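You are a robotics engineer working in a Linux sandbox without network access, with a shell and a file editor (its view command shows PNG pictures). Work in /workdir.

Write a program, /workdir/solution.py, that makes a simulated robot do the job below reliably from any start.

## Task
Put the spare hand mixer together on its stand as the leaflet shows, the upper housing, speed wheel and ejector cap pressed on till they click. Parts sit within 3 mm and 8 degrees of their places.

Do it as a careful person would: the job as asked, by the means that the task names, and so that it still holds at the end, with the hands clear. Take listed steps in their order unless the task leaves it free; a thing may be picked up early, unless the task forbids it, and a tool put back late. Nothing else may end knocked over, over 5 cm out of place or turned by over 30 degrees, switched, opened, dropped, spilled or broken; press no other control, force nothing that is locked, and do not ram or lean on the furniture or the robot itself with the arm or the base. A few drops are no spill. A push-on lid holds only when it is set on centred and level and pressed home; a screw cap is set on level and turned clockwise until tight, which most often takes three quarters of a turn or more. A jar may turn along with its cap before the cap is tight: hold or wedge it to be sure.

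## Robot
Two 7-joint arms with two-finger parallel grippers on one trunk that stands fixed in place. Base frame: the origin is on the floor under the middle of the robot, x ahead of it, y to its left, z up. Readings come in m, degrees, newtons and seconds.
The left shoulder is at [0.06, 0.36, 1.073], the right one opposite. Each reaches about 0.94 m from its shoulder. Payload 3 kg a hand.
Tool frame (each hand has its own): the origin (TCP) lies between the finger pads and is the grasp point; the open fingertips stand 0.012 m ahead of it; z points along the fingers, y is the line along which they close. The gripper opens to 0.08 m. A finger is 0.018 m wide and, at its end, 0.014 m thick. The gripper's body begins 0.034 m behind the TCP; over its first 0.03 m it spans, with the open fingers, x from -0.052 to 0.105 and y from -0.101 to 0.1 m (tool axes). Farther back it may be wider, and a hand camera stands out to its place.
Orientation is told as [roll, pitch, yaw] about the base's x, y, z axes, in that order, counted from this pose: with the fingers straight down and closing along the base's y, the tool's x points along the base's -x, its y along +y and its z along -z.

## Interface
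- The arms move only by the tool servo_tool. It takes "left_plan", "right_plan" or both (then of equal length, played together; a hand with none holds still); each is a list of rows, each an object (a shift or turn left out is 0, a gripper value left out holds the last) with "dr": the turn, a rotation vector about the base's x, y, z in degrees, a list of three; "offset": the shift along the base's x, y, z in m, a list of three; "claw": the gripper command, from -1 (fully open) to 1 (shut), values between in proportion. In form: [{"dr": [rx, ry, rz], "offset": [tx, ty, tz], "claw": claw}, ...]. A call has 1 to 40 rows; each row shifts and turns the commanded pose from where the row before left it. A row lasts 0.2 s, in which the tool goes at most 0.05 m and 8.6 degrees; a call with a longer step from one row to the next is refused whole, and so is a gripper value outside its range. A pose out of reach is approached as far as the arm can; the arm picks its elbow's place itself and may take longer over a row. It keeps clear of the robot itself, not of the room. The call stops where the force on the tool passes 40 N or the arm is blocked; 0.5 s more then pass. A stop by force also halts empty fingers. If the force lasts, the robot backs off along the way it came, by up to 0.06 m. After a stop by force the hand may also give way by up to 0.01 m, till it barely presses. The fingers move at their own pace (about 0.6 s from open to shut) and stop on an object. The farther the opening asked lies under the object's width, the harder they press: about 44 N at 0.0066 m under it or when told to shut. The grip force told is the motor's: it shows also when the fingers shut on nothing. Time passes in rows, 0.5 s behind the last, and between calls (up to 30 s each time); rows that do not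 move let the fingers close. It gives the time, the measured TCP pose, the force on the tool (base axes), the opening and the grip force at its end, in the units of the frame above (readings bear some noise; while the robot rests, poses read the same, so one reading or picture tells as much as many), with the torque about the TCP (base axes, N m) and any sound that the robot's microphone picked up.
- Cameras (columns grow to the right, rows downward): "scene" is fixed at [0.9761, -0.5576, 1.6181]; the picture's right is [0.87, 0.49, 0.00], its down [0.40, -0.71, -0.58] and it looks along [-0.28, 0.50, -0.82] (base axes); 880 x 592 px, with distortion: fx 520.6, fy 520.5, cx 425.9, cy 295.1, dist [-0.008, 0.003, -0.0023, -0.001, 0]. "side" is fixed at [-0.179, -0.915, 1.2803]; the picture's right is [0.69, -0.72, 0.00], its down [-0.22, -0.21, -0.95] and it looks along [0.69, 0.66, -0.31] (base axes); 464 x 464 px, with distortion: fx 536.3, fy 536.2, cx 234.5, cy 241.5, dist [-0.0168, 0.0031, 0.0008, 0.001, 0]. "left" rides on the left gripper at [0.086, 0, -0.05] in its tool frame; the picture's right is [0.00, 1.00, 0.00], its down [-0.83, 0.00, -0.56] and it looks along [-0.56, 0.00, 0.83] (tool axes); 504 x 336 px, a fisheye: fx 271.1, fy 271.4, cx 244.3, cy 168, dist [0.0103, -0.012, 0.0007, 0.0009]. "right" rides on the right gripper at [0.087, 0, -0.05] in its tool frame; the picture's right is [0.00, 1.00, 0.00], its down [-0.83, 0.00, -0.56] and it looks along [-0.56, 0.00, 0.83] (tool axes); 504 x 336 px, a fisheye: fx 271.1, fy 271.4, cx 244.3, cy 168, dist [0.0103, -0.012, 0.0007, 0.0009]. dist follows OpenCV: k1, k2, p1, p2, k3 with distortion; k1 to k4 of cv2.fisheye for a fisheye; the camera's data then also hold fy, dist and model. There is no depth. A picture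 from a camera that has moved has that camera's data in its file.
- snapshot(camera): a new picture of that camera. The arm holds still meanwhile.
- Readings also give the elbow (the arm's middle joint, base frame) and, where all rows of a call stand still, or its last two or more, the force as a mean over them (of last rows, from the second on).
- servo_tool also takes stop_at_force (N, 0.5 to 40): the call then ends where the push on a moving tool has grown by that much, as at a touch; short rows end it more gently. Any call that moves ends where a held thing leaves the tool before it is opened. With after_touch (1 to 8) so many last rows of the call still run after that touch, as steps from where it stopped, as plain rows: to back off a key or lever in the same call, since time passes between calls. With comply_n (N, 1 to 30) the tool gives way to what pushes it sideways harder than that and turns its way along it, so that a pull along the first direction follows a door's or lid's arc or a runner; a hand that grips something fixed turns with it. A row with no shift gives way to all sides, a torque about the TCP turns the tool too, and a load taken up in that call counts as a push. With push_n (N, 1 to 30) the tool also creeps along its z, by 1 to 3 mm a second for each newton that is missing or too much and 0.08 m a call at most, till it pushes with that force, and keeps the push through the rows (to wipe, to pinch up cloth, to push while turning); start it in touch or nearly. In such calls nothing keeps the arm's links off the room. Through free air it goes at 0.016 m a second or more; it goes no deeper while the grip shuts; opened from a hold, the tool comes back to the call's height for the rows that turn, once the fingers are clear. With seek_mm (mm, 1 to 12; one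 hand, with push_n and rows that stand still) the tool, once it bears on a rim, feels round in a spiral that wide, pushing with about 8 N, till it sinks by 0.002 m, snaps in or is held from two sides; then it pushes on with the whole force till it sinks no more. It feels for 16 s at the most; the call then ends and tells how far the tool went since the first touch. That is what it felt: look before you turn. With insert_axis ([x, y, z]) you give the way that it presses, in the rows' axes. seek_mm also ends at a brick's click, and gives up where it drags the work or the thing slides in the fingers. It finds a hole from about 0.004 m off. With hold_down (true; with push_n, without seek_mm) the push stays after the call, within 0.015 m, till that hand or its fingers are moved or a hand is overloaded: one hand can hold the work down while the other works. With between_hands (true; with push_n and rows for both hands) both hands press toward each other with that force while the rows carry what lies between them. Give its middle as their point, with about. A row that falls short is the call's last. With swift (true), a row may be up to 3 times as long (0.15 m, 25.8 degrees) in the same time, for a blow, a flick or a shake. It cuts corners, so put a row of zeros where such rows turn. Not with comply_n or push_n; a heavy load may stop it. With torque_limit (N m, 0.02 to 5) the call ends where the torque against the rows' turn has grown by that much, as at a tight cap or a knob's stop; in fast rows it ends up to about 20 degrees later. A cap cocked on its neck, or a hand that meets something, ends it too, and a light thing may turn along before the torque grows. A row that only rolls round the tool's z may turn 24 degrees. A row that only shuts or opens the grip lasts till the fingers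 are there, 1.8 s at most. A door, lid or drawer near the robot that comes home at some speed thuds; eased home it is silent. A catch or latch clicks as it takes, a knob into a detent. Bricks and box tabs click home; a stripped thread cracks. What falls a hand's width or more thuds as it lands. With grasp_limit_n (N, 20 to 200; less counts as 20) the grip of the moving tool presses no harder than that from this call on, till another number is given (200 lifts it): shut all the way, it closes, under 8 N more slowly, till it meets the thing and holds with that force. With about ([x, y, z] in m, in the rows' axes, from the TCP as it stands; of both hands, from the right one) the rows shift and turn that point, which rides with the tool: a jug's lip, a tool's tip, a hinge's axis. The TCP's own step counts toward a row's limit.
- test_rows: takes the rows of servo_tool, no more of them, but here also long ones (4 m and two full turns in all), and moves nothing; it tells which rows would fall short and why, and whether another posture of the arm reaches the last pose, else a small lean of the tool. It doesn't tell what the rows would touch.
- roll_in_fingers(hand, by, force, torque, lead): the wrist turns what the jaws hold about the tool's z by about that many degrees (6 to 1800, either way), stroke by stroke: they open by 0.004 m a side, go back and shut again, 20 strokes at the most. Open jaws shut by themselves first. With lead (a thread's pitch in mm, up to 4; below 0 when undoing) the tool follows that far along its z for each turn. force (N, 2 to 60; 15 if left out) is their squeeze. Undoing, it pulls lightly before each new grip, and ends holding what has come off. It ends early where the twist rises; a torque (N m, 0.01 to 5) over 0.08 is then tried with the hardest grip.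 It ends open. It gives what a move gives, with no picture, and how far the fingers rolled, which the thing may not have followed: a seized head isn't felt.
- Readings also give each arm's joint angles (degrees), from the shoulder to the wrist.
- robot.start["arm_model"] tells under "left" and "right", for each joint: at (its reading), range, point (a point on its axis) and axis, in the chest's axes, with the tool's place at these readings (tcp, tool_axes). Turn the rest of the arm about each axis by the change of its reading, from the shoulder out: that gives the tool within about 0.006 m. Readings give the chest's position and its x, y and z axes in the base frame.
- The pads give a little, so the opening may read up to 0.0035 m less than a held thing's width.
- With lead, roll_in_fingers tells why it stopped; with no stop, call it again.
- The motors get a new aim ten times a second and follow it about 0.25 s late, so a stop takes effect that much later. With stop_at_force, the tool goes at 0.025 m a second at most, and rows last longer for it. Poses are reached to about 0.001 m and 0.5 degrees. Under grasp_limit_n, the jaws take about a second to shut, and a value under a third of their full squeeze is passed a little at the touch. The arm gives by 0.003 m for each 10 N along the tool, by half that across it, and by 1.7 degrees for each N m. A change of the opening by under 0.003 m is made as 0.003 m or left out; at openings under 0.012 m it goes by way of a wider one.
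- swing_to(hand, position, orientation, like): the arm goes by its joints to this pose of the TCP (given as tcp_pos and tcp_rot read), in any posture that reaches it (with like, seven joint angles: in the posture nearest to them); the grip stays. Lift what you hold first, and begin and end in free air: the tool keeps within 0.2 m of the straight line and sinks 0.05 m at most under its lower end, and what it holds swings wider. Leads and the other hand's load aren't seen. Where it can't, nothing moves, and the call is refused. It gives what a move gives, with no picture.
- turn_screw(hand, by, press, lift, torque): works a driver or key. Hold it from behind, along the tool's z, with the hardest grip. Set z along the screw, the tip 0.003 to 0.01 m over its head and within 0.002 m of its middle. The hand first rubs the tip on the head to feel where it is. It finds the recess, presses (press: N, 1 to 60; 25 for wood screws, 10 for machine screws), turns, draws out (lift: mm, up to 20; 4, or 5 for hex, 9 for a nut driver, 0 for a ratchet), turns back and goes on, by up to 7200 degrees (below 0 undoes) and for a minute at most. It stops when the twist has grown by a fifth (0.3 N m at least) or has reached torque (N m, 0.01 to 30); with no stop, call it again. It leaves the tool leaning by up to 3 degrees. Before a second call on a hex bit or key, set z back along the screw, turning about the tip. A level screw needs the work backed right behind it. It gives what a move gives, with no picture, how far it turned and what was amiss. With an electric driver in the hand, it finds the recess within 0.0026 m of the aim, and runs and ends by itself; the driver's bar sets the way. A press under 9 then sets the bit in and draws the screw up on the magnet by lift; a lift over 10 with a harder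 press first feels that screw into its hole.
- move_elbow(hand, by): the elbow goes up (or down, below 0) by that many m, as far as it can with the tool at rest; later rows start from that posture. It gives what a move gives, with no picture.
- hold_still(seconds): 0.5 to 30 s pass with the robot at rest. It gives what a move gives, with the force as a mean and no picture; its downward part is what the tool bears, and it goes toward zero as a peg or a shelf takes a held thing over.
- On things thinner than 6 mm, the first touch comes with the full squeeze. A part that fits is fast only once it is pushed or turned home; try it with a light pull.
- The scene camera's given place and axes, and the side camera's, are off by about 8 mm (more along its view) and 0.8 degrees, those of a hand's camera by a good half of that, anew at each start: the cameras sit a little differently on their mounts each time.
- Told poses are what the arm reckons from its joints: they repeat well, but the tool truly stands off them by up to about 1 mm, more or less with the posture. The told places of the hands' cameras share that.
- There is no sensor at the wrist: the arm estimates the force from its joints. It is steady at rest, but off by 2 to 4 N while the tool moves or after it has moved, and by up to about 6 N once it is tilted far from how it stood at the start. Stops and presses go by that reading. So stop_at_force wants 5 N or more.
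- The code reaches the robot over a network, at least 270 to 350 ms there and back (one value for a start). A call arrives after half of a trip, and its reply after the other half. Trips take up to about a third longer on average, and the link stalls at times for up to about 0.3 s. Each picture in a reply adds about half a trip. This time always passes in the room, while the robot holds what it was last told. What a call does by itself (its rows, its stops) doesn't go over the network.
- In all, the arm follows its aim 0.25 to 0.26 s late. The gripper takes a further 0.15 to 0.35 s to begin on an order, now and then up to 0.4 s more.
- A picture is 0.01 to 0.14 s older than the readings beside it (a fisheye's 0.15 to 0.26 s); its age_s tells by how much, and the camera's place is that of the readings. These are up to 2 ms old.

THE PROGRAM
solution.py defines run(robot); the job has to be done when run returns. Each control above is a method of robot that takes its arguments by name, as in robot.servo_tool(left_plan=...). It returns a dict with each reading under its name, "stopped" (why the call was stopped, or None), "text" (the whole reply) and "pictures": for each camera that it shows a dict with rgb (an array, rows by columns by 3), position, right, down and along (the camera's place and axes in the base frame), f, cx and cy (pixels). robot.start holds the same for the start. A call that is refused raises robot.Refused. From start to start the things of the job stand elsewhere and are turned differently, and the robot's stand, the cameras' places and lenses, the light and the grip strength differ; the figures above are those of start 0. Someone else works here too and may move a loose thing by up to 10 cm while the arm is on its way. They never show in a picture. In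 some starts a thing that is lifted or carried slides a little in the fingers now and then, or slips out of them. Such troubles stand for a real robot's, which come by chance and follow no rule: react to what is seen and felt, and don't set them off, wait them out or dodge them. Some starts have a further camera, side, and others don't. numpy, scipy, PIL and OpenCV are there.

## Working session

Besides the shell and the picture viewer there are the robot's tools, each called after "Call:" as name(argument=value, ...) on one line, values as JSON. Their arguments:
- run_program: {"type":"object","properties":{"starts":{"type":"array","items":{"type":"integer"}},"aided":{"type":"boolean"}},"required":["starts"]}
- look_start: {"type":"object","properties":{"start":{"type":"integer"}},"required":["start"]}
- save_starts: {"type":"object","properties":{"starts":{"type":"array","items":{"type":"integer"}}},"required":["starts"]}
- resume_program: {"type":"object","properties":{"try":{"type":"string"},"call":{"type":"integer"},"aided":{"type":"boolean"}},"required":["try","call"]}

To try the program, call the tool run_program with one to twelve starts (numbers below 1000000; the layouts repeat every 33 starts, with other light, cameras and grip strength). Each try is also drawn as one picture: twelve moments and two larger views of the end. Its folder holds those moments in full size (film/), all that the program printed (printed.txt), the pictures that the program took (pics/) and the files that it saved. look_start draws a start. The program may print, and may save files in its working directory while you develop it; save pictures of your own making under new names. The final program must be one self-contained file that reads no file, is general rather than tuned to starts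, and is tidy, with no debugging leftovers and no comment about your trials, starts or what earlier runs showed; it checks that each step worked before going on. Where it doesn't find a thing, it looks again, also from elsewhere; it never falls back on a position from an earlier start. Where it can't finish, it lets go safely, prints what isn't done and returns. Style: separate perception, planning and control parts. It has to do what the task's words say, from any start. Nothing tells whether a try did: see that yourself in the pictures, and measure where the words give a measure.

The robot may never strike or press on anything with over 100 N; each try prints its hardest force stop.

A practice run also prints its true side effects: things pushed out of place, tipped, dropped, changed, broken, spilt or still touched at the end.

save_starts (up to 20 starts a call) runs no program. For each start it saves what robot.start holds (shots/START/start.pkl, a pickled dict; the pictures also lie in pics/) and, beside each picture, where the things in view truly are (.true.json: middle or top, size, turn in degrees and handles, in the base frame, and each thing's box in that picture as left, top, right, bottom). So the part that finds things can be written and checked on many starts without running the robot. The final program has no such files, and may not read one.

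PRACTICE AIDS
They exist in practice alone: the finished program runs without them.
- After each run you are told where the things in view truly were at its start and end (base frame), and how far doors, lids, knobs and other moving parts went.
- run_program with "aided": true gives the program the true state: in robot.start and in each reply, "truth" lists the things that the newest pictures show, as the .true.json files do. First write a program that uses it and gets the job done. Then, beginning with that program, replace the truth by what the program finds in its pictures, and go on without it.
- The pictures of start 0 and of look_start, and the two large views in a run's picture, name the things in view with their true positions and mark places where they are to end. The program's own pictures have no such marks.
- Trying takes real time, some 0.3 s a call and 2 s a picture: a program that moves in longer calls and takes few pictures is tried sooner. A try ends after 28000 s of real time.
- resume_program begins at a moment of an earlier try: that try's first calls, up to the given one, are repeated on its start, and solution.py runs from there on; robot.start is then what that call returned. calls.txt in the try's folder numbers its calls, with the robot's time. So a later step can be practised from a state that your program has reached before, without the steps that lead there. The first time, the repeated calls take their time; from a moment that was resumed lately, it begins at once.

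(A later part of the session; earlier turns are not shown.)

View /workdir/view/a.png

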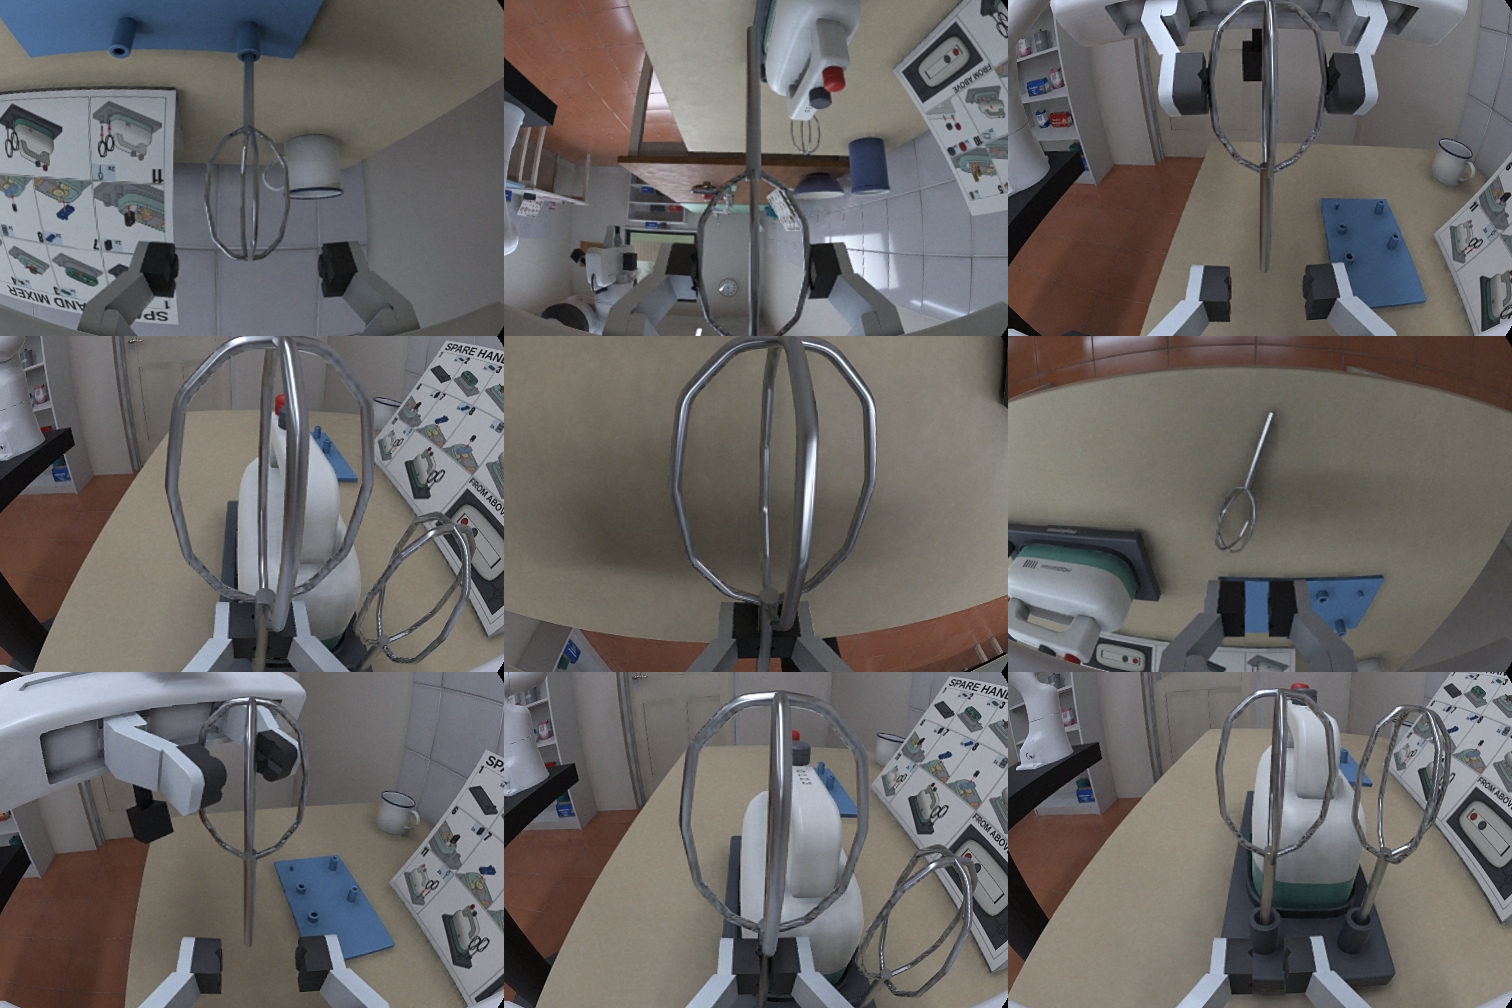

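```bash
cd /workdir && cat src/h_plan.py | grep -v '# DEV$' | sed -n 1,300p
```

```text
# ======================================================================================
# Planning
# ======================================================================================


class Step(NamedTuple):
    """One part's place in the assembly."""
    kind: Kind
    parent: Kind
    place: tuple            # of its origin on the parent
    entry: float            # the height over the seat at which it meets its pocket, pin or lip
    fall: float = 0.0       # how far over the seat it may be let go, where the fingers cannot follow it
    clicks: bool = False

    @property
    def seat(self):
        return shift(*self.place)

    def holds(self, pose):
        """Tells whether a pose on the parent is this seat, as nearly as a picture can show."""
        far, angle = self.kind.offset(pose, self.seat)
        if self.kind is BEATER:
            return far < 10 and lean(pose) < 9 and pose[2, 3] < self.seat[2, 3] + 4
        return far < 5 and angle < max(6, 250 / self.kind.shape.radius)


STEPS = [
    Step(LOWER, STAND, (-16, 0, 20), 8.0),
    Step(MOTOR, LOWER, (0, 0, 4), 10.7, fall=7),
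    Step(WHEEL, LOWER, (-50, 17.5, 6), 10.8, fall=6),
    Step(WHEEL, LOWER, (-50, -17.5, 6), 10.8, fall=6),
    Step(BRUSH, LOWER, (33.5, 19.5, 4), 10.7, fall=7),
    Step(BRUSH, LOWER, (33.5, -19.5, 4), 10.7, fall=7),
    Step(SWITCH, LOWER, (74, 0, 4), 11.6, fall=7),
    Step(YOKE, LOWER, (-50, 0, 38), 11.6, fall=3),
    Step(SPRING, YOKE, (0, 0, 8.5), 15.5, fall=7),
    Step(UPPER, LOWER, (0, 0, 27.6), 6.2, clicks=True),
    Step(CAP, UPPER, (-56, 0, 94), 8.7, clicks=True),
    Step(DIAL, UPPER, (-20, 0, 94), 7.8, clicks=True),
    Step(BEATER, STAND, (102, 28, 20), 25.6, fall=12),
    Step(BEATER, STAND, (102, -28, 20), 25.6, fall=12),
]

# What a grasp is good for: to set the part in, to pass it to the other hand, to put it down in a
# better way, or just to get it away from where it is.
TO_SEAT, TO_PASS, TO_MOVE, TO_FREE = "seat", "pass", "move", "free"


class Grasp(NamedTuple):
    pose: np.ndarray        # of the tool, in the part's frame
    width: float
    cost: float
    use: str = TO_SEAT
    spare: float = 15.0     # how much wider the fingers are on their way to it

    @property
    def approach_opening(self):
        return min(80.0, self.width + self.spare)

    @property
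    def release_opening(self):
        return min(80.0, self.width + 8)


def pinches(points, yaws, width, tilts=(0, -8, 8, -15, 15, -22, 22, -30, 30), cost=0.0, use=TO_SEAT, depth=0.0):
    """Grasps of a width at these points, so deep on the pads; the first point and tilt are liked best."""
    return [Grasp(pointing(*point, yaw, tilt) @ shift(z=-depth), width,
                  cost + 0.2 * (point != points[0]) + (tilt - tilts[0]) ** 2 / 500, use)
            for point in points for yaw in yaws for tilt in tilts]


STEM_YAWS = (0, -10, 10, -20, 20)
GRASPS = {
    LOWER: pinches([(-5, -38, 30), (-20, -38, 30), (-5, 38, 30), (-20, 38, 30)], (0, 180), 6.5),
    MOTOR: pinches([(0, 0, 38)], (0, 180), 44),
    WHEEL: pinches([(0, 0, 35.5)], (0,), 13),
    BRUSH: pinches([(0, 0, 38.5), (-2.5, 0, 38.5), (2.5, 0, 38.5)], (0,), 14)
    + pinches([(0, 0, 38.5)], (90,), 12, cost=0.5),
    SWITCH: pinches([(0, 0, 36), (-2.5, 0, 36), (2.5, 0, 36)], (0,), 26) + pinches([(0, 0, 36)], (90,), 12, cost=0.5),
    YOKE: pinches([(0, 0, 14.5), (0, 0, 16)], (90,), 18),
    SPRING: pinches([(0, 0, 17)], (0,), 13),
    UPPER: pinches([(5, 0, 86), (-10, 0, 86), (25, 0, 86)], (180,), 26) + pinches([(5, 0, 86)], (0,), 26, cost=2),
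    CAP: pinches([(0, 0, 15), (0, 0, 16.5)], (0,), 17.8),
    DIAL: pinches([(0, 0, 14.5), (0, 0, 16)], (0,), 21),
    BEATER: pinches([(0, 0, 112)], (0,), 45, (50, 42, 58, 70, 80, 90), use=TO_PASS)
    + pinches([(0, 0, 108)], (45,), 33, (70, 58, 80, 90), cost=6, use=TO_PASS, depth=13)
    + pinches([(0, 0, 50)], STEM_YAWS, 6, (-90, -85))
    + pinches([(0, 0, 50), (0, 0, 58)], STEM_YAWS, 6, (-90, -85), cost=3, depth=5),
}

# Where each part can be pinched, however it lies: points between two faces, the line's yaw and the width.
PINCH_SITES = {
    LOWER: [([(x, y, 26) for x in (-5, -25, 20) for y in (-38, 38)], 0, 6.5)],
    MOTOR: [([(0, 0, 20), (0, 0, 30)], 0, 44), ([(0, -14, 5), (0, 14, 5)], 90, 26)],
    WHEEL: [([(0, 0, 27)], 0, 13), ([(0, 0, 16)], 0, 28.8), ([(0, 0, 38), (0, 0, 4)], 0, 8)],
    BRUSH: [([(0, 0, z) for z in (26, 18, 31, 8)], yaw, width) for yaw, width in ((0, 14), (90, 12))],
    SWITCH: [([(0, 0, z) for z in (24, 17, 29, 8)], yaw, width) for yaw, width in ((0, 26), (90, 12))],
    YOKE: [([(0, y, 4) for y in (0, -12, 12, -23, 23)], 90, 18), ([(0, 0, 4), (-5, 0, 4), (5, 0, 4)], 0, 56),
           ([(0, 0, 18)], 0, 6.9)],
    SPRING: [([(0, 0, 8), (0, 0, 11), (0, 0, 5)], 0, 13)],
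    UPPER: [([(5, 0, 82), (-25, 0, 82), (30, 0, 82)], 0, 26), ([(-90.5, 0, 7), (90.5, 0, 7)], 90, 3.5),
            ([(x, y, 60) for y in (0, -6, 6) for x in (-56.75, 56)], 90, 25.5)],
    CAP: [([(0, 0, 7.5), (0, 0, 10)], 0, 17.8)],
    DIAL: [([(0, 0, 6), (0, 0, 8)], 0, 21)],
    BEATER: [*(([(0, 0, 60), (0, 0, 42)], yaw, 6) for yaw in range(0, 90, 15)), ([(0, 0, 110)], 0, 44.8),
             *(([(side, side, 106)], 45, 33) for side in (-10.6, 10.6))],
}

# How far off upright a part may be let go without toppling.
STEADY = {WHEEL: 2, BRUSH: 8, SWITCH: 8, SPRING: 24, LOWER: 8, UPPER: 33, MOTOR: 20, YOKE: 24, CAP: 27, DIAL: 33}

ON_PADS = [(x, z, (x * x + z * z) / 25) for x, z in ((0, 2), (0, 6), (-5, 7), (5, 7), (-6.5, 8.3), (6.5, 8.3))]
REGRASP_COST = 25.0
FLIP_COST = 12.0
MEETING_PLACE = np.array([690.0, 40.0])     # where both hands reach well

# From where the hands' cameras overlook the table: x, y, the height over it and the tilt.
VANTAGE_POINTS = {"left": [(600, 180, 220, 0), (700, 220, 210, 12)],
                  "right": [(600, -380, 200, 5), (560, -120, 220, 12), (600, -230, 220, 0)]}


def usual_grasps(part):
    """The grasps that serve a part's step as it stands upright."""
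    return GRASPS[part.kind]


def square_grasps(part):
    """Pinches from all round, on all of the pads, that serve to put the part down in a better way."""
    grasps, spun = [], np.array([part.placed() @ spin for spin in part.kind.spins])
    for points, yaw, width in PINCH_SITES[part.kind]:
        for point, side, tilt in product(points, (0, 180) if part.kind.period == 360 else (0,), range(0, 360, 8)):
            pose = pointing(*point, yaw + side, tilt)
            if np.any((spun @ pose)[:, 2, 2] < -0.5):
                grasps += [Grasp(pose @ shift(-x, 0, -z), width, 0.5 * (point != points[0]) + cost, TO_MOVE)
                           for x, z, cost in ON_PADS]
    return grasps


def skew_grasps(part):
    """Pinches that do not lie square on the part, to get it out of a corner or from the end of the reach."""
    kind, grasps, back = part.kind, [], inverse(part.placed())
    for yaw, tilt, roll in product(range(0, 360, 15), (0, -15, 15, -30, 30), (0, -10, 10, -20, 20)):
        hand = back @ pointing(0, 0, 0, yaw, tilt) @ turn(x=roll)
        for points, line, width in PINCH_SITES[kind]:
            across = max(abs(hand[:3, 1] @ (spin @ turn(z=line))[:3, 1]) for spin in kind.spins)
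            skew = np.degrees(np.arccos(min(across, 1)))
            for point, (x, z, cost) in product(points if skew < 42 else (), ON_PADS[1:4]):
                hand[:3, 3] = point
                pose = hand @ shift(-x, 0, -z)
                cloud = apply(inverse(pose), kind.shape.cloud)
                between = cloud[np.all(np.abs(cloud - [0, 0, 3]) < [9, width + 8, 9], axis=1), 1]
                if len(between) and abs(between.max() + between.min()) < 6 and np.ptp(between) < 70:
                    grasps.append(Grasp(pose, max(width, np.ptp(between)), cost + 4 + skew / 2, TO_FREE))
    return grasps


def hand_boxes(opening, width=None):
    """The low and high corners of boxes round the hand; with a width, the fingers' way to it is included."""
    inner, outer = (opening if width is None else width) / 2, opening / 2
    finger = np.array([[[-9, inner, -6], [9, outer + 14, 12.5]], [[-9.5, inner + 8, -15], [9.5, outer + 19, -6]],
                       [[-10, inner + 9, -25], [10, outer + 23, -15]], [[-11, inner + 11, -34], [11, outer + 27, -25]]])
    body = [[[-32, -102, -110], [32, 102, -34]], [[-53, -30, -90], [-32, 30, -44]], [[32, -25, -100], [96, 25, -48]],
            [[96, -25, -100], [106, 25, -56]], [[-50, -50, -260], [50, 50, -110]]]
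    return np.concatenate([finger, np.sort(finger * [1, -1, 1], axis=1), body])


def load_box(kind, pose):
    """A box round a part that has this pose in the hand."""
    points = apply(pose, kind.shape.cloud)
    return np.array([[points.min(axis=0), points.max(axis=0)]])


def hand_body(tool, opening):
    """A hand as an obstacle for the other."""
    shape = Shape(2.5)
    for low, high in hand_boxes(opening):
        shape.box(*(high - low)[:2], low[2], high[2], shift(*(high + low)[:2] / 2))
    return Body(Kind("hand", shape, []), tool)


def gap(tool, boxes, body, horizon=20.0):
    """The distance from the boxes to the body, up to the horizon; below 0 where they cut into it."""
    shape, local, least = body.kind.shape, inverse(tool) @ body.placed(), horizon
    middle = apply(local, shape.middle)
    near = np.linalg.norm(middle - np.clip(middle, boxes[:, 0], boxes[:, 1]), axis=1) < shape.radius + horizon
    points = local[:3, :3] @ shape.cloud.T + local[:3, 3:] if near.any() else None
    for low, high in boxes[near]:
        close = points[:, (points[2] > low[2] - least - 20) & (points[2] < high[2] + max(least, 0))]
        outside = np.maximum(low[:, None] - close, close - high[:, None])
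        distances = np.linalg.norm(np.maximum(outside, 0), axis=0) + np.minimum(outside.max(axis=0), 0)
        least = distances.min(initial=least)
    return least


def lowest(tool, boxes):
    """The height of each box's lowest corner."""
    return tool[2, 3] + (boxes * tool[2, :3]).min(axis=1).sum(axis=1)


def too_low(tool, boxes, level):
    """How far the hand has to rise for its fingers, and with more room its body, to be clear of the level."""
    heights = lowest(tool, boxes) - level
    return max(0.8 - heights.min(), 6 - heights[8:].min())


def crowding(tool, boxes, bodies, room):
    """The cost of having less than so much room round the boxes; infinite where they would touch."""
    cost = 0.0
    for body in bodies:
        free = gap(tool, boxes, body, room)
        if free < 0.3:
            return np.inf
        cost += 4 * (1 - free / room) ** 2
    return cost


def next_probe(probes):
    """Where a hole most likely is, from rows of x, y and the height at which the part stopped there."""
    probes = np.array(probes)
    grid = np.mgrid[-6:6.1:0.5, -6:6.1:0.5].reshape(2, -1).T
    far = np.linalg.norm(grid[:, None] - probes[:, :2], axis=2)
    misfits = []
    for chamfer in (0.0, 3.0):
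        rim = probes[:, 2] - np.minimum(far, chamfer)
        misfits.append(2 * np.log1p((rim - np.median(rim, axis=1, keepdims=True)) ** 2 / 0.2).sum(axis=1))
    cost = np.minimum(*misfits) + np.sum(grid ** 2, axis=1) / 4
    return grid[np.argmin(np.where(far.min(axis=1) > (1.2 if len(probes) < 4 else 0.7), cost, np.inf))]


class Linkage:
    """An arm's joints, to tell in what posture and how easily it reaches a pose."""

    EASY = np.array([0.0, 35, 0, 95, 0, 50, -45])
    STRAIGHT_ELBOW = 36.0

    def __init__(self, model, chest):
        self.at, self.limits = np.array(model["at"], float), np.array(model["range"], float)
        self.limits[3, 0] = self.STRAIGHT_ELBOW
        self.side = np.sign(model["point"][0][1])
        self.points, self.axes = apply(chest, 1000 * np.array(model["point"])), unit(model["axis"]) @ chest[:3, :3].T
        self.tool = shift(*apply(chest, 1000 * np.array(model["tcp"])))
        self.tool[:3, :3] = Rotation.from_matrix(chest[:3, :3] @ np.transpose(model["tool_axes"])).as_matrix()

    def forward(self, joints):
        """The tool's poses, and the joints' points and axes, for rows of joint angles."""
        poses, points, axes = np.tile(np.eye(4), (len(joints), 1, 1)), [], []
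        for point, axis, change in zip(self.points, self.axes, (joints - self.at).T):
            points.append(poses[:, :3, :3] @ point + poses[:, :3, 3])
            axes.append(poses[:, :3, :3] @ axis)
            poses[:, :3, :3] = poses[:, :3, :3] @ Rotation.from_rotvec(np.outer(change, axis), degrees=True).as_matrix()
            poses[:, :3, 3] = points[-1] - poses[:, :3, :3] @ point
        return poses @ self.tool, np.stack(points, axis=1), np.stack(axes, axis=1)

    def solve(self, goals):
        """Joint angles for these poses, and a cost of the strain in each that is infinite out of reach."""
        goals = np.array(goals)
        joints = np.tile(self.EASY, (len(goals), 1))
        joints[:, 0] = np.degrees(np.arctan2(*(goals[:, :2, 3] - self.points[0, :2]).T[::-1]))
        twist = self.forward(joints)[0][:, :3, :3].transpose(0, 2, 1) @ goals[:, :3, :3]
        joints[:, 6] += np.degrees(np.arctan2(twist[:, 1, 0] - twist[:, 0, 1], twist[:, 0, 0] + twist[:, 1, 1]))
        for _ in range(30):
            poses, points, axes = self.forward(joints)
            twist = Rotation.from_matrix(goals[:, :3, :3] @ poses[:, :3, :3].transpose(0, 2, 1)).as_rotvec()
            error = np.c_[goals[:, :3, 3] - poses[:, :3, 3], 200 * twist]
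            slopes = np.concatenate([np.cross(axes, poses[:, None, :3, 3] - points), 200 * axes], axis=2)
            normal = slopes.transpose(0, 2, 1) @ slopes + 200 * np.eye(6)
            step = np.degrees(slopes @ np.linalg.solve(normal, error[..., None]))[..., 0]
            joints += step * np.minimum(1, 15 / np.abs(step).max(axis=1, keepdims=True).clip(1e-9))
            joints[:, :6] = np.clip(joints[:, :6], *self.limits[:6].T)
        joints[:, 6] = wrap(joints[:, 6] - self.limits[6].mean()) + self.limits[6].mean()
        margins = np.minimum(joints - self.limits[:, 0], self.limits[:, 1] - joints)
        strain = 10 * np.sum(np.maximum(0, 1 - margins / [35, 25, 35, 35, 35, 40, 60]) ** 2, axis=1)
        reached = (np.linalg.norm(error, axis=1) < 1) & np.all(margins > [10, 8, 10, 10, 10, 10, 20], axis=1)
        reached &= self.side * goals[:, 1, 2] < 0.85    # fingers that point outward need the elbow across the trunk
        return joints, np.where(reached, strain, np.inf)


class Choice(NamedTuple):
    """A tool pose at which to take or to leave a part."""
    cost: float
    tool: np.ndarray = None
    grasp: Grasp = None
    fall: float = 0.0

    def dearer(self, cost):
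        return self._replace(cost=self.cost + cost)


class Shove(NamedTuple):
    """A push with shut fingers."""
    cost: float
    start: np.ndarray       # the tool's poses
    end: np.ndarray
    outcome: np.ndarray     # the pose that the part is likely to have then


def cheapest(choices, appraise, slack=0.0, most=np.inf):
    """The best of the choices after an appraisal that can only add to their costs.
```

```bash
cd /workdir && grep -n "#" solution.py | grep -v "====" | cut -c1-170 | awk -F'#' '{print $2}' | tr '\n' '|' | cut -c1-5000; echo; grep -n -i "start [0-9]\|trial run\|earlier run\|practice\|debug\|TODO" solution.py
```

```text
 Geometry| Part models| point, tangent, both faces' normals, crease and rim weight| the corners of each piece| Each shape stands on its origin. The mixer's front, where the beaters go in, is toward -x.| Colours are ranges of log(red / green), log(blue / green) and log(brightness), less those of the table top.| the leans at which it can be put on a table| the turns about x at which it may also lie after a fall| how readily it comes to lie on its side, from 0 to 1| the likeness from which a search for it ends| the turn about z after which it is the same; 0 if it is round| moves that leave much of its outline the same| a first guess, which the survey corrects| How far a pose may be off: along and about x, y and z of its frame.| The same for a thing in the fingers: z is up and y the line along which they close.| of its origin in its frame, if it is known to stand upright there| whether it had to be searched for| Perception| the widest search in a picture, in pixels| how the arm was off for this picture| its page faces the robot| the likeness from which a thing counts as seen, and below which it does not| parts that have to be searched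 for, each where it was last believed to be| the kind and the place of all that searches have turned up since the last grip| nothing stays lying on its dome| these are the same upside down| takes up the errors of this one view| Planning| of its origin on the parent| the height over the seat at which it meets its pocket, pin or lip| how far over the seat it may be let go, where the fingers cannot follow it| What a grasp is good for: to set the part in, to pass it to the other hand, to put it down in a| better way, or just to get it away from where it is.| of the tool, in the part's frame| how much wider the fingers are on their way to it| Where each part can be pinched, however it lies: points between two faces, the line's yaw and the width.| How far off upright a part may be let go without toppling.| where both hands reach well| From where the hands' cameras overlook the table: x, y, the height over it and the tilt.| fingers that point outward need the elbow across the trunk| the tool's poses| the pose that the part is likely to have then| how far behind a grasp the hand stops to look| tool poses at which something went wrong| Control| whether a catch has been heard since this was last cleared| N| the opening below which nothing is between the fingers| the seconds that one step may take| the least that one try at it counts for| the most spots that are tried for a part's seat| the most times that a leaning beater is stood up| the part of each step that is done| ---- Looking ----| ---- Handling ----| a round stem rolls between the pads| ---- The whole job ----|
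```

Call:
run_program(starts=[460,461,462,463,464,465,466,467,468,469,470,471])

```text
start 460: the program ran to its end; ended at 1099 s after 461 calls; force stops 0; side effects: none; picture: runs/041_start460/film.png
truly, at the start (base frame, m): lower mixer housing middle [0.626, 0.067, 0.757], turned -93.0 degrees; worm wheel middle [0.819, 0.187, 0.77], turned -83.0 degrees; brush holder middle [0.666, -0.184, 0.758], turned -85.0 degrees; spare beater middle [0.89, 0.24, 0.819], turned -83.0 degrees; worm wheel middle [0.826, 0.127, 0.77], turned -83.0 degrees; brush holder middle [0.698, -0.273, 0.758], turned -108.0 degrees; spare beater middle [0.9, 0.161, 0.819], turned -83.0 degrees; mixer motor middle [0.604, -0.127, 0.758], turned -74.0 degrees; speed switch middle [0.6, -0.447, 0.759], turned -122.0 degrees; ejector yoke middle [0.607, -0.262, 0.752], turned -107.0 degrees; ejector spring middle [0.812, 0.241, 0.756], turned -83.0 degrees; upper mixer housing middle [0.821, -0.4, 0.791], turned -78.0 degrees; speed wheel middle [0.611, -0.31, 0.747], turned -68.0 degrees; ejector cap middle [0.714, -0.328, 0.749], turned -72.0 degrees; mixer stand middle [0.764, -0.106, 0.763], turned -90.0 degrees; drying board middle [0.862, 0.167, 0.756], turned -83.0 degrees
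truly, at the end (base frame, m): lower mixer housing middle [0.765, -0.09, 0.777], turned -90.0 degrees; worm wheel middle [0.747, -0.04, 0.788], turned -85.0 degrees; brush holder middle [0.785, -0.124, 0.782], turned -90.0 degrees; spare beater middle [0.792, -0.208, 0.831], turned -177.0 degrees; worm wheel middle [0.782, -0.04, 0.788], turned 94.0 degrees; brush holder middle [0.746, -0.124, 0.782], turned -90.0 degrees; spare beater middle [0.736, -0.208, 0.831], turned 180.0 degrees; mixer motor middle [0.765, -0.087, 0.782], turned -90.0 degrees; speed switch middle [0.765, -0.164, 0.783], turned -90.0 degrees; ejector yoke middle [0.765, -0.04, 0.81], turned -90.0 degrees; ejector spring middle [0.766, -0.041, 0.815], turned -85.0 degrees; upper mixer housing middle [0.765, -0.09, 0.84], turned -90.0 degrees; speed wheel middle [0.765, -0.07, 0.889], turned 21.0 degrees; ejector cap middle [0.765, -0.034, 0.891], turned 94.0 degrees
Setback: the worm wheel does not go home.
Done: the mixer is assembled.

start 461: the program ran to its end; ended at 854 s after 324 calls; force stops 0; side effects: none; picture: runs/041_start461/film.png
truly, at the start (base frame, m): lower mixer housing middle [0.642, 0.108, 0.757], turned -96.0 degrees; worm wheel middle [0.768, 0.211, 0.77], turned -86.0 degrees; brush holder middle [0.652, -0.278, 0.758], turned -117.0 degrees; spare beater middle [0.842, 0.261, 0.819], turned -86.0 degrees; worm wheel middle [0.772, 0.151, 0.77], turned -86.0 degrees; brush holder middle [0.705, -0.277, 0.758], turned -97.0 degrees; spare beater middle [0.848, 0.181, 0.819], turned -86.0 degrees; mixer motor middle [0.618, -0.087, 0.758], turned -72.0 degrees; speed switch middle [0.632, -0.458, 0.759], turned -97.0 degrees; ejector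 yoke middle [0.613, -0.229, 0.752], turned -90.0 degrees; ejector spring middle [0.764, 0.266, 0.756], turned -86.0 degrees; upper mixer housing middle [0.819, -0.366, 0.791], turned -80.0 degrees; speed wheel middle [0.704, -0.357, 0.747], turned -97.0 degrees; ejector cap middle [0.641, -0.398, 0.749], turned -107.0 degrees; mixer stand middle [0.764, -0.106, 0.763], turned -90.0 degrees; drying board middle [0.81, 0.188, 0.756], turned -86.0 degrees
truly, at the end (base frame, m): lower mixer housing middle [0.765, -0.089, 0.777], turned -90.0 degrees; worm wheel middle [0.782, -0.04, 0.788], turned -90.0 degrees; brush holder middle [0.785, -0.123, 0.782], turned -90.0 degrees; spare beater middle [0.737, -0.208, 0.831], turned 179.0 degrees; worm wheel middle [0.747, -0.04, 0.788], turned -98.0 degrees; brush holder middle [0.745, -0.123, 0.782], turned -91.0 degrees; spare beater middle [0.792, -0.208, 0.831], turned -180.0 degrees; mixer motor middle [0.765, -0.086, 0.782], turned -90.0 degrees; speed switch middle [0.765, -0.164, 0.783], turned -89.0 degrees; ejector yoke middle [0.764, -0.039, 0.81], turned -90.0 degrees; ejector spring middle [0.764, -0.039, 0.815], turned -116.0 degrees; upper mixer housing middle [0.765, -0.089, 0.84], turned -90.0 degrees; speed wheel middle [0.765, -0.069, 0.889], turned -12.0 degrees; ejector cap middle [0.765, -0.033, 0.891], turned 63.0 degrees
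Done: the mixer is assembled.

start 462: the program ran to its end; ended at 1220 s after 443 calls; force stops 0; side effects: none; picture: runs/041_start462/film.png
truly, at the start (base frame, m): lower mixer housing middle [0.639, 0.16, 0.757], turned -89.0 degrees; worm wheel middle [0.776, 0.181, 0.77], turned -87.0 degrees; brush holder middle [0.661, -0.184, 0.758], turned -125.0 degrees; spare beater middle [0.851, 0.23, 0.819], turned -87.0 degrees; worm wheel middle [0.779, 0.121, 0.77], turned -87.0 degrees; brush holder middle [0.739, -0.263, 0.758], turned -94.0 degrees; spare beater middle [0.855, 0.15, 0.819], turned -87.0 degrees; mixer motor middle [0.665, -0.028, 0.758], turned -92.0 degrees; speed switch middle [0.629, -0.428, 0.759], turned -73.0 degrees; ejector yoke middle [0.61, -0.127, 0.752], turned -67.0 degrees; ejector spring middle [0.773, 0.236, 0.756], turned -87.0 degrees; upper mixer housing middle [0.816, -0.416, 0.791], turned -78.0 degrees; speed wheel middle [0.657, -0.27, 0.747], turned -65.0 degrees; ejector cap middle [0.676, -0.406, 0.749], turned -120.0 degrees; mixer stand middle [0.764, -0.106, 0.763], turned -90.0 degrees; drying board middle [0.817, 0.158, 0.756], turned -87.0 degrees
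truly, at the end (base frame, m): lower mixer housing middle [0.764, -0.09, 0.777], turned -90.0 degrees; worm wheel middle [0.747, -0.039, 0.788], turned -84.0 degrees; brush holder middle [0.784, -0.123, 0.782], turned -89.0 degrees; spare beater middle [0.793, -0.208, 0.831], turned 179.0 degrees; worm wheel middle [0.782, -0.039, 0.788], turned -89.0 degrees; brush holder middle [0.745, -0.123, 0.782], turned -90.0 degrees; spare beater middle [0.737, -0.208, 0.831], turned -180.0 degrees; mixer motor middle [0.764, -0.086, 0.782], turned -90.0 degrees; speed switch middle [0.764, -0.163, 0.783], turned -90.0 degrees; ejector yoke middle [0.765, -0.038, 0.81], turned -90.0 degrees; upper mixer housing middle [0.764, -0.09, 0.84], turned -90.0 degrees; speed wheel middle [0.764, -0.07, 0.889], turned 20.0 degrees; ejector cap middle [0.764, -0.034, 0.891], turned 177.0 degrees
Setback: the motor is not where it was.
Setback: the brush holder has slipped out.
Setback: the ejector cap has slipped out.
Done: the mixer is assembled.

start 463: the program ran to its end; ended at 1155 s after 408 calls; force stops 0; side effects: none; picture: runs/041_start463/film.png
truly, at the start (base frame, m): lower mixer housing middle [0.636, 0.214, 0.757], turned -100.0 degrees; worm wheel middle [0.785, 0.269, 0.77], turned -81.0 degrees; brush holder middle [0.598, -0.306, 0.758], turned -65.0 degrees; spare beater middle [0.854, 0.325, 0.819], turned -81.0 degrees; worm wheel middle [0.794, 0.21, 0.77], turned -81.0 degrees; brush holder middle [0.641, -0.345, 0.758], turned -114.0 degrees; spare beater middle [0.866, 0.246, 0.819], turned -81.0 degrees; mixer motor middle [0.637, 0.001, 0.758], turned -122.0 degrees; speed switch middle [0.642, -0.422, 0.759], turned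 -76.0 degrees; ejector yoke middle [0.651, -0.207, 0.752], turned -74.0 degrees; ejector spring middle [0.777, 0.323, 0.756], turned -81.0 degrees; upper mixer housing middle [0.848, -0.417, 0.791], turned -67.0 degrees; speed wheel middle [0.666, -0.309, 0.747], turned -75.0 degrees; ejector cap middle [0.713, -0.448, 0.749], turned -102.0 degrees; mixer stand middle [0.764, -0.106, 0.763], turned -90.0 degrees; drying board middle [0.828, 0.25, 0.756], turned -81.0 degrees
truly, at the end (base frame, m): lower mixer housing middle [0.765, -0.09, 0.777], turned -90.0 degrees; worm wheel middle [0.747, -0.04, 0.788], turned -97.0 degrees; brush holder middle [0.745, -0.124, 0.782], turned -90.0 degrees; spare beater middle [0.793, -0.208, 0.831], turned 90.0 degrees; worm wheel middle [0.782, -0.04, 0.788], turned -124.0 degrees; brush holder middle [0.785, -0.123, 0.782], turned -90.0 degrees; spare beater middle [0.737, -0.208, 0.831], turned 178.0 degrees; mixer motor middle [0.765, -0.087, 0.782], turned -90.0 degrees; speed switch middle [0.764, -0.164, 0.783], turned -90.0 degrees; ejector yoke middle [0.764, -0.04, 0.81], turned -90.0 degrees; ejector spring middle [0.764, -0.04, 0.815], turned -83.0 degrees; upper mixer housing middle [0.765, -0.09, 0.84], turned -90.0 degrees; speed wheel middle [0.765, -0.07, 0.889], turned 14.0 degrees; ejector cap middle [0.764, -0.034, 0.891], turned 60.0 degrees
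Setback: the upper housing has slipped out.
Setback: the beater has slipped out.
Setback: the beater has slipped out.
Done: the mixer is assembled.

start 464: the program ran to its end; ended at 881 s after 338 calls; force stops 0; side effects: none; picture: runs/041_start464/film.png
truly, at the start (base frame, m): lower mixer housing middle [0.674, 0.229, 0.757], turned -78.0 degrees; worm wheel middle [0.8, 0.24, 0.77], turned -82.0 degrees; brush holder middle [0.602, -0.298, 0.758], turned -77.0 degrees; spare beater middle [0.87, 0.296, 0.819], turned -82.0 degrees; worm wheel middle [0.808, 0.181, 0.77], turned -82.0 degrees; brush holder middle [0.723, -0.364, 0.758], turned -95.0 degrees; spare beater middle [0.881, 0.216, 0.819], turned -82.0 degrees; mixer motor middle [0.659, -0.005, 0.758], turned -99.0 degrees; speed switch middle [0.631, -0.476, 0.759], turned -75.0 degrees; ejector yoke middle [0.657, -0.288, 0.752], turned -111.0 degrees; ejector spring middle [0.792, 0.294, 0.756], turned -82.0 degrees; upper mixer housing middle [0.838, -0.422, 0.791], turned -90.0 degrees; speed wheel middle [0.776, -0.29, 0.747], turned -118.0 degrees; ejector cap middle [0.706, -0.438, 0.749], turned -92.0 degrees; mixer stand middle [0.764, -0.106, 0.763], turned -90.0 degrees
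truly, at the end (base frame, m): lower mixer housing middle [0.765, -0.09, 0.777], turned -90.0 degrees; worm wheel middle [0.783, -0.04, 0.788], turned -113.0 degrees; brush holder middle [0.784, -0.123, 0.782], turned -90.0 degrees; spare beater middle [0.793, -0.208, 0.831], turned -179.0 degrees; worm wheel middle [0.748, -0.04, 0.788], turned -98.0 degrees; brush holder middle [0.746, -0.123, 0.782], turned -90.0 degrees; spare beater middle [0.736, -0.208, 0.831], turned -179.0 degrees; mixer motor middle [0.765, -0.086, 0.782], turned -90.0 degrees; speed switch middle [0.765, -0.164, 0.783], turned -90.0 degrees; ejector yoke middle [0.766, -0.04, 0.81], turned -90.0 degrees; upper mixer housing middle [0.765, -0.09, 0.84], turned -90.0 degrees; speed wheel middle [0.765, -0.07, 0.889], turned -97.0 degrees; ejector cap middle [0.765, -0.034, 0.891], turned 77.0 degrees
Done: the mixer is assembled.

start 465: the program ran to its end; ended at 1068 s after 427 calls; force stops 0; side effects: none; picture: runs/041_start465/film.png
truly, at the start (base frame, m): lower mixer housing middle [0.617, 0.131, 0.757], turned -96.0 degrees; worm wheel middle [0.775, 0.224, 0.77], turned -79.0 degrees; brush holder middle [0.69, -0.262, 0.758], turned -72.0 degrees; spare beater middle [0.842, 0.283, 0.819], turned -79.0 degrees; worm wheel middle [0.787, 0.165, 0.77], turned -79.0 degrees; brush holder middle [0.657, -0.278, 0.758], turned -58.0 degrees; spare beater middle [0.858, 0.204, 0.819], turned -79.0 degrees; mixer motor middle [0.63, -0.129, 0.758], turned -72.0 degrees; speed switch middle [0.599, -0.354, 0.759], turned -55.0 degrees; ejector yoke middle [0.603, -0.229, 0.752], turned -106.0 degrees; ejector spring middle [0.765, 0.278, 0.756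], turned -79.0 degrees; upper mixer housing middle [0.865, -0.358, 0.791], turned -92.0 degrees; speed wheel middle [0.709, -0.343, 0.747], turned -75.0 degrees; ejector cap middle [0.774, -0.42, 0.749], turned -62.0 degrees; drying board middle [0.819, 0.207, 0.756], turned -79.0 degrees; mixer stand middle [0.764, -0.106, 0.763], turned -90.0 degrees
truly, at the end (base frame, m): lower mixer housing middle [0.765, -0.089, 0.777], turned -90.0 degrees; worm wheel middle [0.747, -0.039, 0.788], turned -78.0 degrees; brush holder middle [0.785, -0.123, 0.782], turned -89.0 degrees; spare beater middle [0.792, -0.208, 0.831], turned -91.0 degrees; worm wheel middle [0.783, -0.039, 0.788], turned -91.0 degrees; brush holder middle [0.745, -0.123, 0.782], turned -89.0 degrees; spare beater middle [0.736, -0.205, 0.831], turned 180.0 degrees; mixer motor middle [0.765, -0.086, 0.782], turned -90.0 degrees; speed switch middle [0.765, -0.163, 0.783], turned -91.0 degrees; ejector yoke middle [0.766, -0.039, 0.81], turned -90.0 degrees; upper mixer housing middle [0.765, -0.089, 0.84], turned -90.0 degrees; speed wheel middle [0.765, -0.069, 0.889], turned 13.0 degrees; ejector cap middle [0.765, -0.033, 0.891], turned 97.0 degrees
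Done: the mixer is assembled.

start 466: the program ran to its end; ended at 922 s after 358 calls; force stops 0; side effects: none; picture: runs/041_start466/film.png
truly, at the start (base frame, m): lower mixer housing middle [0.632, 0.156, 0.757], turned -80.0 degrees; worm wheel middle [0.811, 0.272, 0.77], turned -92.0 degrees; brush holder middle [0.623, -0.286, 0.758], turned -74.0 degrees; spare beater middle [0.89, 0.315, 0.819], turned -92.0 degrees; worm wheel middle [0.809, 0.212, 0.77], turned -92.0 degrees; brush holder middle [0.731, -0.355, 0.758], turned -102.0 degrees; spare beater middle [0.887, 0.235, 0.819], turned -92.0 degrees; mixer motor middle [0.597, -0.038, 0.758], turned -100.0 degrees; speed switch middle [0.685, -0.453, 0.759], turned -123.0 degrees; ejector yoke middle [0.628, -0.146, 0.752], turned -91.0 degrees; ejector spring middle [0.813, 0.327, 0.756], turned -92.0 degrees; upper mixer housing middle [0.819, -0.409, 0.791], turned -74.0 degrees; speed wheel middle [0.599, -0.216, 0.747], turned -125.0 degrees; ejector cap middle [0.719, -0.404, 0.749], turned -106.0 degrees; mixer stand middle [0.764, -0.106, 0.763], turned -90.0 degrees; drying board middle [0.85, 0.246, 0.756], turned -92.0 degrees
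truly, at the end (base frame, m): lower mixer housing middle [0.765, -0.089, 0.777], turned -90.0 degrees; worm wheel middle [0.747, -0.039, 0.788], turned -77.0 degrees; brush holder middle [0.785, -0.122, 0.782], turned -90.0 degrees; spare beater middle [0.792, -0.208, 0.831], turned -178.0 degrees; worm wheel middle [0.782, -0.039, 0.788], turned -119.0 degrees; brush holder middle [0.745, -0.122, 0.782], turned -90.0 degrees; spare beater middle [0.736, -0.208, 0.831], turned -179.0 degrees; mixer motor middle [0.765, -0.086, 0.782], turned -90.0 degrees; speed switch middle [0.765, -0.163, 0.783], turned -91.0 degrees; ejector yoke middle [0.765, -0.039, 0.81], turned -90.0 degrees; upper mixer housing middle [0.765, -0.089, 0.84], turned -90.0 degrees; speed wheel middle [0.765, -0.069, 0.889], turned -30.0 degrees; ejector cap middle [0.764, -0.033, 0.891], turned 59.0 degrees
Done: the mixer is assembled.

start 467: the program ran to its end; ended at 983 s after 363 calls; force stops 0; side effects: none; picture: runs/041_start467/film.png
truly, at the start (base frame, m): lower mixer housing middle [0.614, 0.129, 0.757], turned -93.0 degrees; worm wheel middle [0.785, 0.236, 0.77], turned -70.0 degrees; brush holder middle [0.639, -0.291, 0.758], turned -56.0 degrees; spare beater middle [0.842, 0.305, 0.819], turned -70.0 degrees; worm wheel middle [0.806, 0.18, 0.77], turned -70.0 degrees; brush holder middle [0.586, -0.283, 0.758], turned -122.0 degrees; spare beater middle [0.87, 0.23, 0.819], turned -70.0 degrees; mixer motor middle [0.61, -0.119, 0.758], turned -94.0 degrees; speed switch middle [0.662, -0.435, 0.759], turned -89.0 degrees; ejector yoke middle [0.61, -0.237, 0.752], turned -75.0 degrees; ejector spring middle [0.766, 0.288, 0.756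], turned -70.0 degrees; upper mixer housing middle [0.884, -0.341, 0.791], turned -85.0 degrees; speed wheel middle [0.666, -0.182, 0.747], turned -54.0 degrees; ejector cap middle [0.749, -0.38, 0.749], turned -55.0 degrees; mixer stand middle [0.764, -0.106, 0.763], turned -90.0 degrees
truly, at the end (base frame, m): lower mixer housing middle [0.765, -0.089, 0.777], turned -90.0 degrees; worm wheel middle [0.747, -0.039, 0.788], turned -80.0 degrees; brush holder middle [0.784, -0.123, 0.782], turned -90.0 degrees; spare beater middle [0.792, -0.208, 0.831], turned -93.0 degrees; worm wheel middle [0.782, -0.039, 0.788], turned -73.0 degrees; brush holder middle [0.745, -0.123, 0.782], turned -90.0 degrees; spare beater middle [0.737, -0.208, 0.831], turned 180.0 degrees; mixer motor middle [0.765, -0.086, 0.782], turned -90.0 degrees; speed switch middle [0.765, -0.163, 0.783], turned -90.0 degrees; ejector yoke middle [0.764, -0.039, 0.81], turned -90.0 degrees; upper mixer housing middle [0.765, -0.089, 0.84], turned -90.0 degrees; speed wheel middle [0.765, -0.069, 0.889], turned -22.0 degrees; ejector cap middle [0.765, -0.033, 0.891], turned 82.0 degrees
Setback: the ejector cap is not where it was.
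Done: the mixer is assembled.

start 468: the program ran to its end; ended at 903 s after 358 calls; force stops 0; side effects: none; picture: runs/041_start468/film.png
truly, at the start (base frame, m): lower mixer housing middle [0.648, 0.217, 0.757], turned -73.0 degrees; worm wheel middle [0.823, 0.248, 0.77], turned -100.0 degrees; brush holder middle [0.633, -0.258, 0.758], turned -104.0 degrees; spare beater middle [0.907, 0.28, 0.819], turned -100.0 degrees; worm wheel middle [0.813, 0.189, 0.77], turned -100.0 degrees; brush holder middle [0.62, -0.29, 0.758], turned -124.0 degrees; spare beater middle [0.893, 0.201, 0.819], turned -100.0 degrees; mixer motor middle [0.65, -0.067, 0.758], turned -78.0 degrees; speed switch middle [0.718, -0.434, 0.759], turned -74.0 degrees; ejector yoke middle [0.628, -0.175, 0.752], turned -69.0 degrees; ejector spring middle [0.832, 0.302, 0.756], turned -100.0 degrees; upper mixer housing middle [0.811, -0.386, 0.791], turned -87.0 degrees; speed wheel middle [0.661, -0.323, 0.747], turned -109.0 degrees; ejector cap middle [0.73, -0.332, 0.749], turned -120.0 degrees; mixer stand middle [0.764, -0.106, 0.763], turned -90.0 degrees; drying board middle [0.858, 0.217, 0.756], turned -100.0 degrees
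truly, at the end (base frame, m): lower mixer housing middle [0.765, -0.09, 0.777], turned -90.0 degrees; worm wheel middle [0.747, -0.039, 0.788], turned -84.0 degrees; brush holder middle [0.784, -0.123, 0.782], turned -91.0 degrees; spare beater middle [0.792, -0.208, 0.831], turned -178.0 degrees; worm wheel middle [0.782, -0.039, 0.788], turned -71.0 degrees; brush holder middle [0.746, -0.123, 0.782], turned -91.0 degrees; spare beater middle [0.737, -0.208, 0.831], turned 179.0 degrees; mixer motor middle [0.765, -0.087, 0.782], turned -90.0 degrees; speed switch middle [0.765, -0.164, 0.783], turned -90.0 degrees; ejector yoke middle [0.765, -0.04, 0.81], turned -89.0 degrees; upper mixer housing middle [0.765, -0.09, 0.84], turned -90.0 degrees; speed wheel middle [0.765, -0.07, 0.889], turned -9.0 degrees; ejector cap middle [0.765, -0.034, 0.891], turned 55.0 degrees
Done: the mixer is assembled.

start 469: the program ran to its end; ended at 851 s after 329 calls; force stops 0; side effects: none; picture: runs/041_start469/film.png
truly, at the start (base frame, m): lower mixer housing middle [0.658, 0.183, 0.757], turned -82.0 degrees; worm wheel middle [0.78, 0.223, 0.77], turned -99.0 degrees; brush holder middle [0.687, -0.356, 0.758], turned -67.0 degrees; spare beater middle [0.863, 0.255, 0.819], turned -99.0 degrees; worm wheel middle [0.77, 0.164, 0.77], turned -99.0 degrees; brush holder middle [0.604, -0.336, 0.758], turned -88.0 degrees; spare beater middle [0.85, 0.176, 0.819], turned -99.0 degrees; mixer motor middle [0.62, -0.019, 0.758], turned -110.0 degrees; speed switch middle [0.585, -0.389, 0.759], turned -86.0 degrees; ejector yoke middle [0.6, -0.145, 0.752], turned -102.0 degrees; ejector spring middle [0.789, 0.277, 0.756], turned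 -99.0 degrees; upper mixer housing middle [0.84, -0.422, 0.791], turned -89.0 degrees; speed wheel middle [0.668, -0.256, 0.747], turned -109.0 degrees; ejector cap middle [0.832, -0.295, 0.749], turned -113.0 degrees; mixer stand middle [0.764, -0.106, 0.763], turned -90.0 degrees; drying board middle [0.815, 0.192, 0.756], turned -99.0 degrees
truly, at the end (base frame, m): lower mixer housing middle [0.765, -0.09, 0.777], turned -90.0 degrees; worm wheel middle [0.783, -0.04, 0.788], turned -116.0 degrees; brush holder middle [0.785, -0.124, 0.782], turned -90.0 degrees; spare beater middle [0.793, -0.208, 0.831], turned 180.0 degrees; worm wheel middle [0.748, -0.04, 0.788], turned -99.0 degrees; brush holder middle [0.745, -0.124, 0.782], turned -90.0 degrees; spare beater middle [0.737, -0.208, 0.831], turned 178.0 degrees; mixer motor middle [0.765, -0.087, 0.782], turned -90.0 degrees; speed switch middle [0.765, -0.164, 0.783], turned -90.0 degrees; ejector yoke middle [0.765, -0.04, 0.81], turned -90.0 degrees; upper mixer housing middle [0.765, -0.09, 0.84], turned -90.0 degrees; speed wheel middle [0.765, -0.07, 0.889], turned -18.0 degrees; ejector cap middle [0.765, -0.034, 0.891], turned -37.0 degrees
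Done: the mixer is assembled.

start 470: the program ran to its end; ended at 930 s after 367 calls; force stops 0; side effects: none; picture: runs/041_start470/film.png
truly, at the start (base frame, m): lower mixer housing middle [0.657, 0.186, 0.757], turned -94.0 degrees; worm wheel middle [0.76, 0.231, 0.77], turned -92.0 degrees; brush holder middle [0.669, -0.315, 0.758], turned -124.0 degrees; spare beater middle [0.839, 0.273, 0.819], turned -92.0 degrees; worm wheel middle [0.758, 0.171, 0.77], turned -92.0 degrees; brush holder middle [0.6, -0.396, 0.758], turned -64.0 degrees; spare beater middle [0.836, 0.193, 0.819], turned -92.0 degrees; mixer motor middle [0.628, -0.109, 0.758], turned -96.0 degrees; speed switch middle [0.639, -0.481, 0.759], turned -114.0 degrees; ejector yoke middle [0.646, -0.231, 0.752], turned -122.0 degrees; ejector spring middle [0.762, 0.286, 0.756], turned -92.0 degrees; upper mixer housing middle [0.881, -0.367, 0.791], turned -104.0 degrees; speed wheel middle [0.72, -0.327, 0.747], turned -59.0 degrees; ejector cap middle [0.789, -0.269, 0.749], turned -67.0 degrees; drying board middle [0.799, 0.205, 0.756], turned -92.0 degrees; mixer stand middle [0.764, -0.106, 0.763], turned -90.0 degrees
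truly, at the end (base frame, m): lower mixer housing middle [0.765, -0.09, 0.777], turned -90.0 degrees; worm wheel middle [0.748, -0.039, 0.788], turned -95.0 degrees; brush holder middle [0.745, -0.123, 0.782], turned -90.0 degrees; spare beater middle [0.736, -0.208, 0.831], turned 179.0 degrees; worm wheel middle [0.783, -0.039, 0.788], turned -151.0 degrees; brush holder middle [0.784, -0.123, 0.782], turned -90.0 degrees; spare beater middle [0.793, -0.208, 0.831], turned -179.0 degrees; mixer motor middle [0.765, -0.087, 0.782], turned -90.0 degrees; speed switch middle [0.765, -0.163, 0.783], turned -90.0 degrees; ejector yoke middle [0.766, -0.04, 0.81], turned -90.0 degrees; upper mixer housing middle [0.765, -0.09, 0.84], turned -90.0 degrees; speed wheel middle [0.765, -0.07, 0.889], turned 12.0 degrees; ejector cap middle [0.765, -0.034, 0.891], turned -69.0 degrees
Done: the mixer is assembled.

start 471: the program ran to its end; ended at 822 s after 325 calls; force stops 0; side effects: none; picture: runs/041_start471/film.png
truly, at the start (base frame, m): lower mixer housing middle [0.641, 0.209, 0.757], turned -90.0 degrees; worm wheel middle [0.779, 0.197, 0.77], turned -100.0 degrees; brush holder middle [0.678, -0.25, 0.758], turned -101.0 degrees; spare beater middle [0.863, 0.228, 0.819], turned -100.0 degrees; worm wheel middle [0.768, 0.138, 0.77], turned -100.0 degrees; brush holder middle [0.595, -0.341, 0.758], turned -78.0 degrees; spare beater middle [0.849, 0.149, 0.819], turned -100.0 degrees; mixer motor middle [0.62, -0.014, 0.758], turned -90.0 degrees; speed switch middle [0.647, -0.453, 0.759], turned -102.0 degrees; ejector yoke middle [0.656, -0.122, 0.752], turned -114.0 degrees; ejector spring middle [0.788, 0.251,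 0.756], turned -100.0 degrees; upper mixer housing middle [0.849, -0.414, 0.791], turned -64.0 degrees; speed wheel middle [0.625, -0.22, 0.747], turned -79.0 degrees; ejector cap middle [0.671, -0.376, 0.749], turned -89.0 degrees; drying board middle [0.814, 0.165, 0.756], turned -100.0 degrees; mixer stand middle [0.764, -0.106, 0.763], turned -90.0 degrees
truly, at the end (base frame, m): lower mixer housing middle [0.765, -0.09, 0.777], turned -90.0 degrees; worm wheel middle [0.748, -0.04, 0.788], turned -74.0 degrees; brush holder middle [0.784, -0.124, 0.782], turned -90.0 degrees; spare beater middle [0.737, -0.208, 0.831], turned 180.0 degrees; worm wheel middle [0.783, -0.04, 0.788], turned -145.0 degrees; brush holder middle [0.745, -0.124, 0.782], turned -91.0 degrees; spare beater middle [0.793, -0.208, 0.831], turned -179.0 degrees; mixer motor middle [0.765, -0.087, 0.782], turned -90.0 degrees; speed switch middle [0.765, -0.164, 0.783], turned -90.0 degrees; ejector yoke middle [0.766, -0.041, 0.81], turned -90.0 degrees; upper mixer housing middle [0.765, -0.09, 0.84], turned -90.0 degrees; speed wheel middle [0.765, -0.07, 0.889], turned 10.0 degrees; ejector cap middle [0.765, -0.034, 0.891], turned 71.0 degrees
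Done: the mixer is assembled.
```

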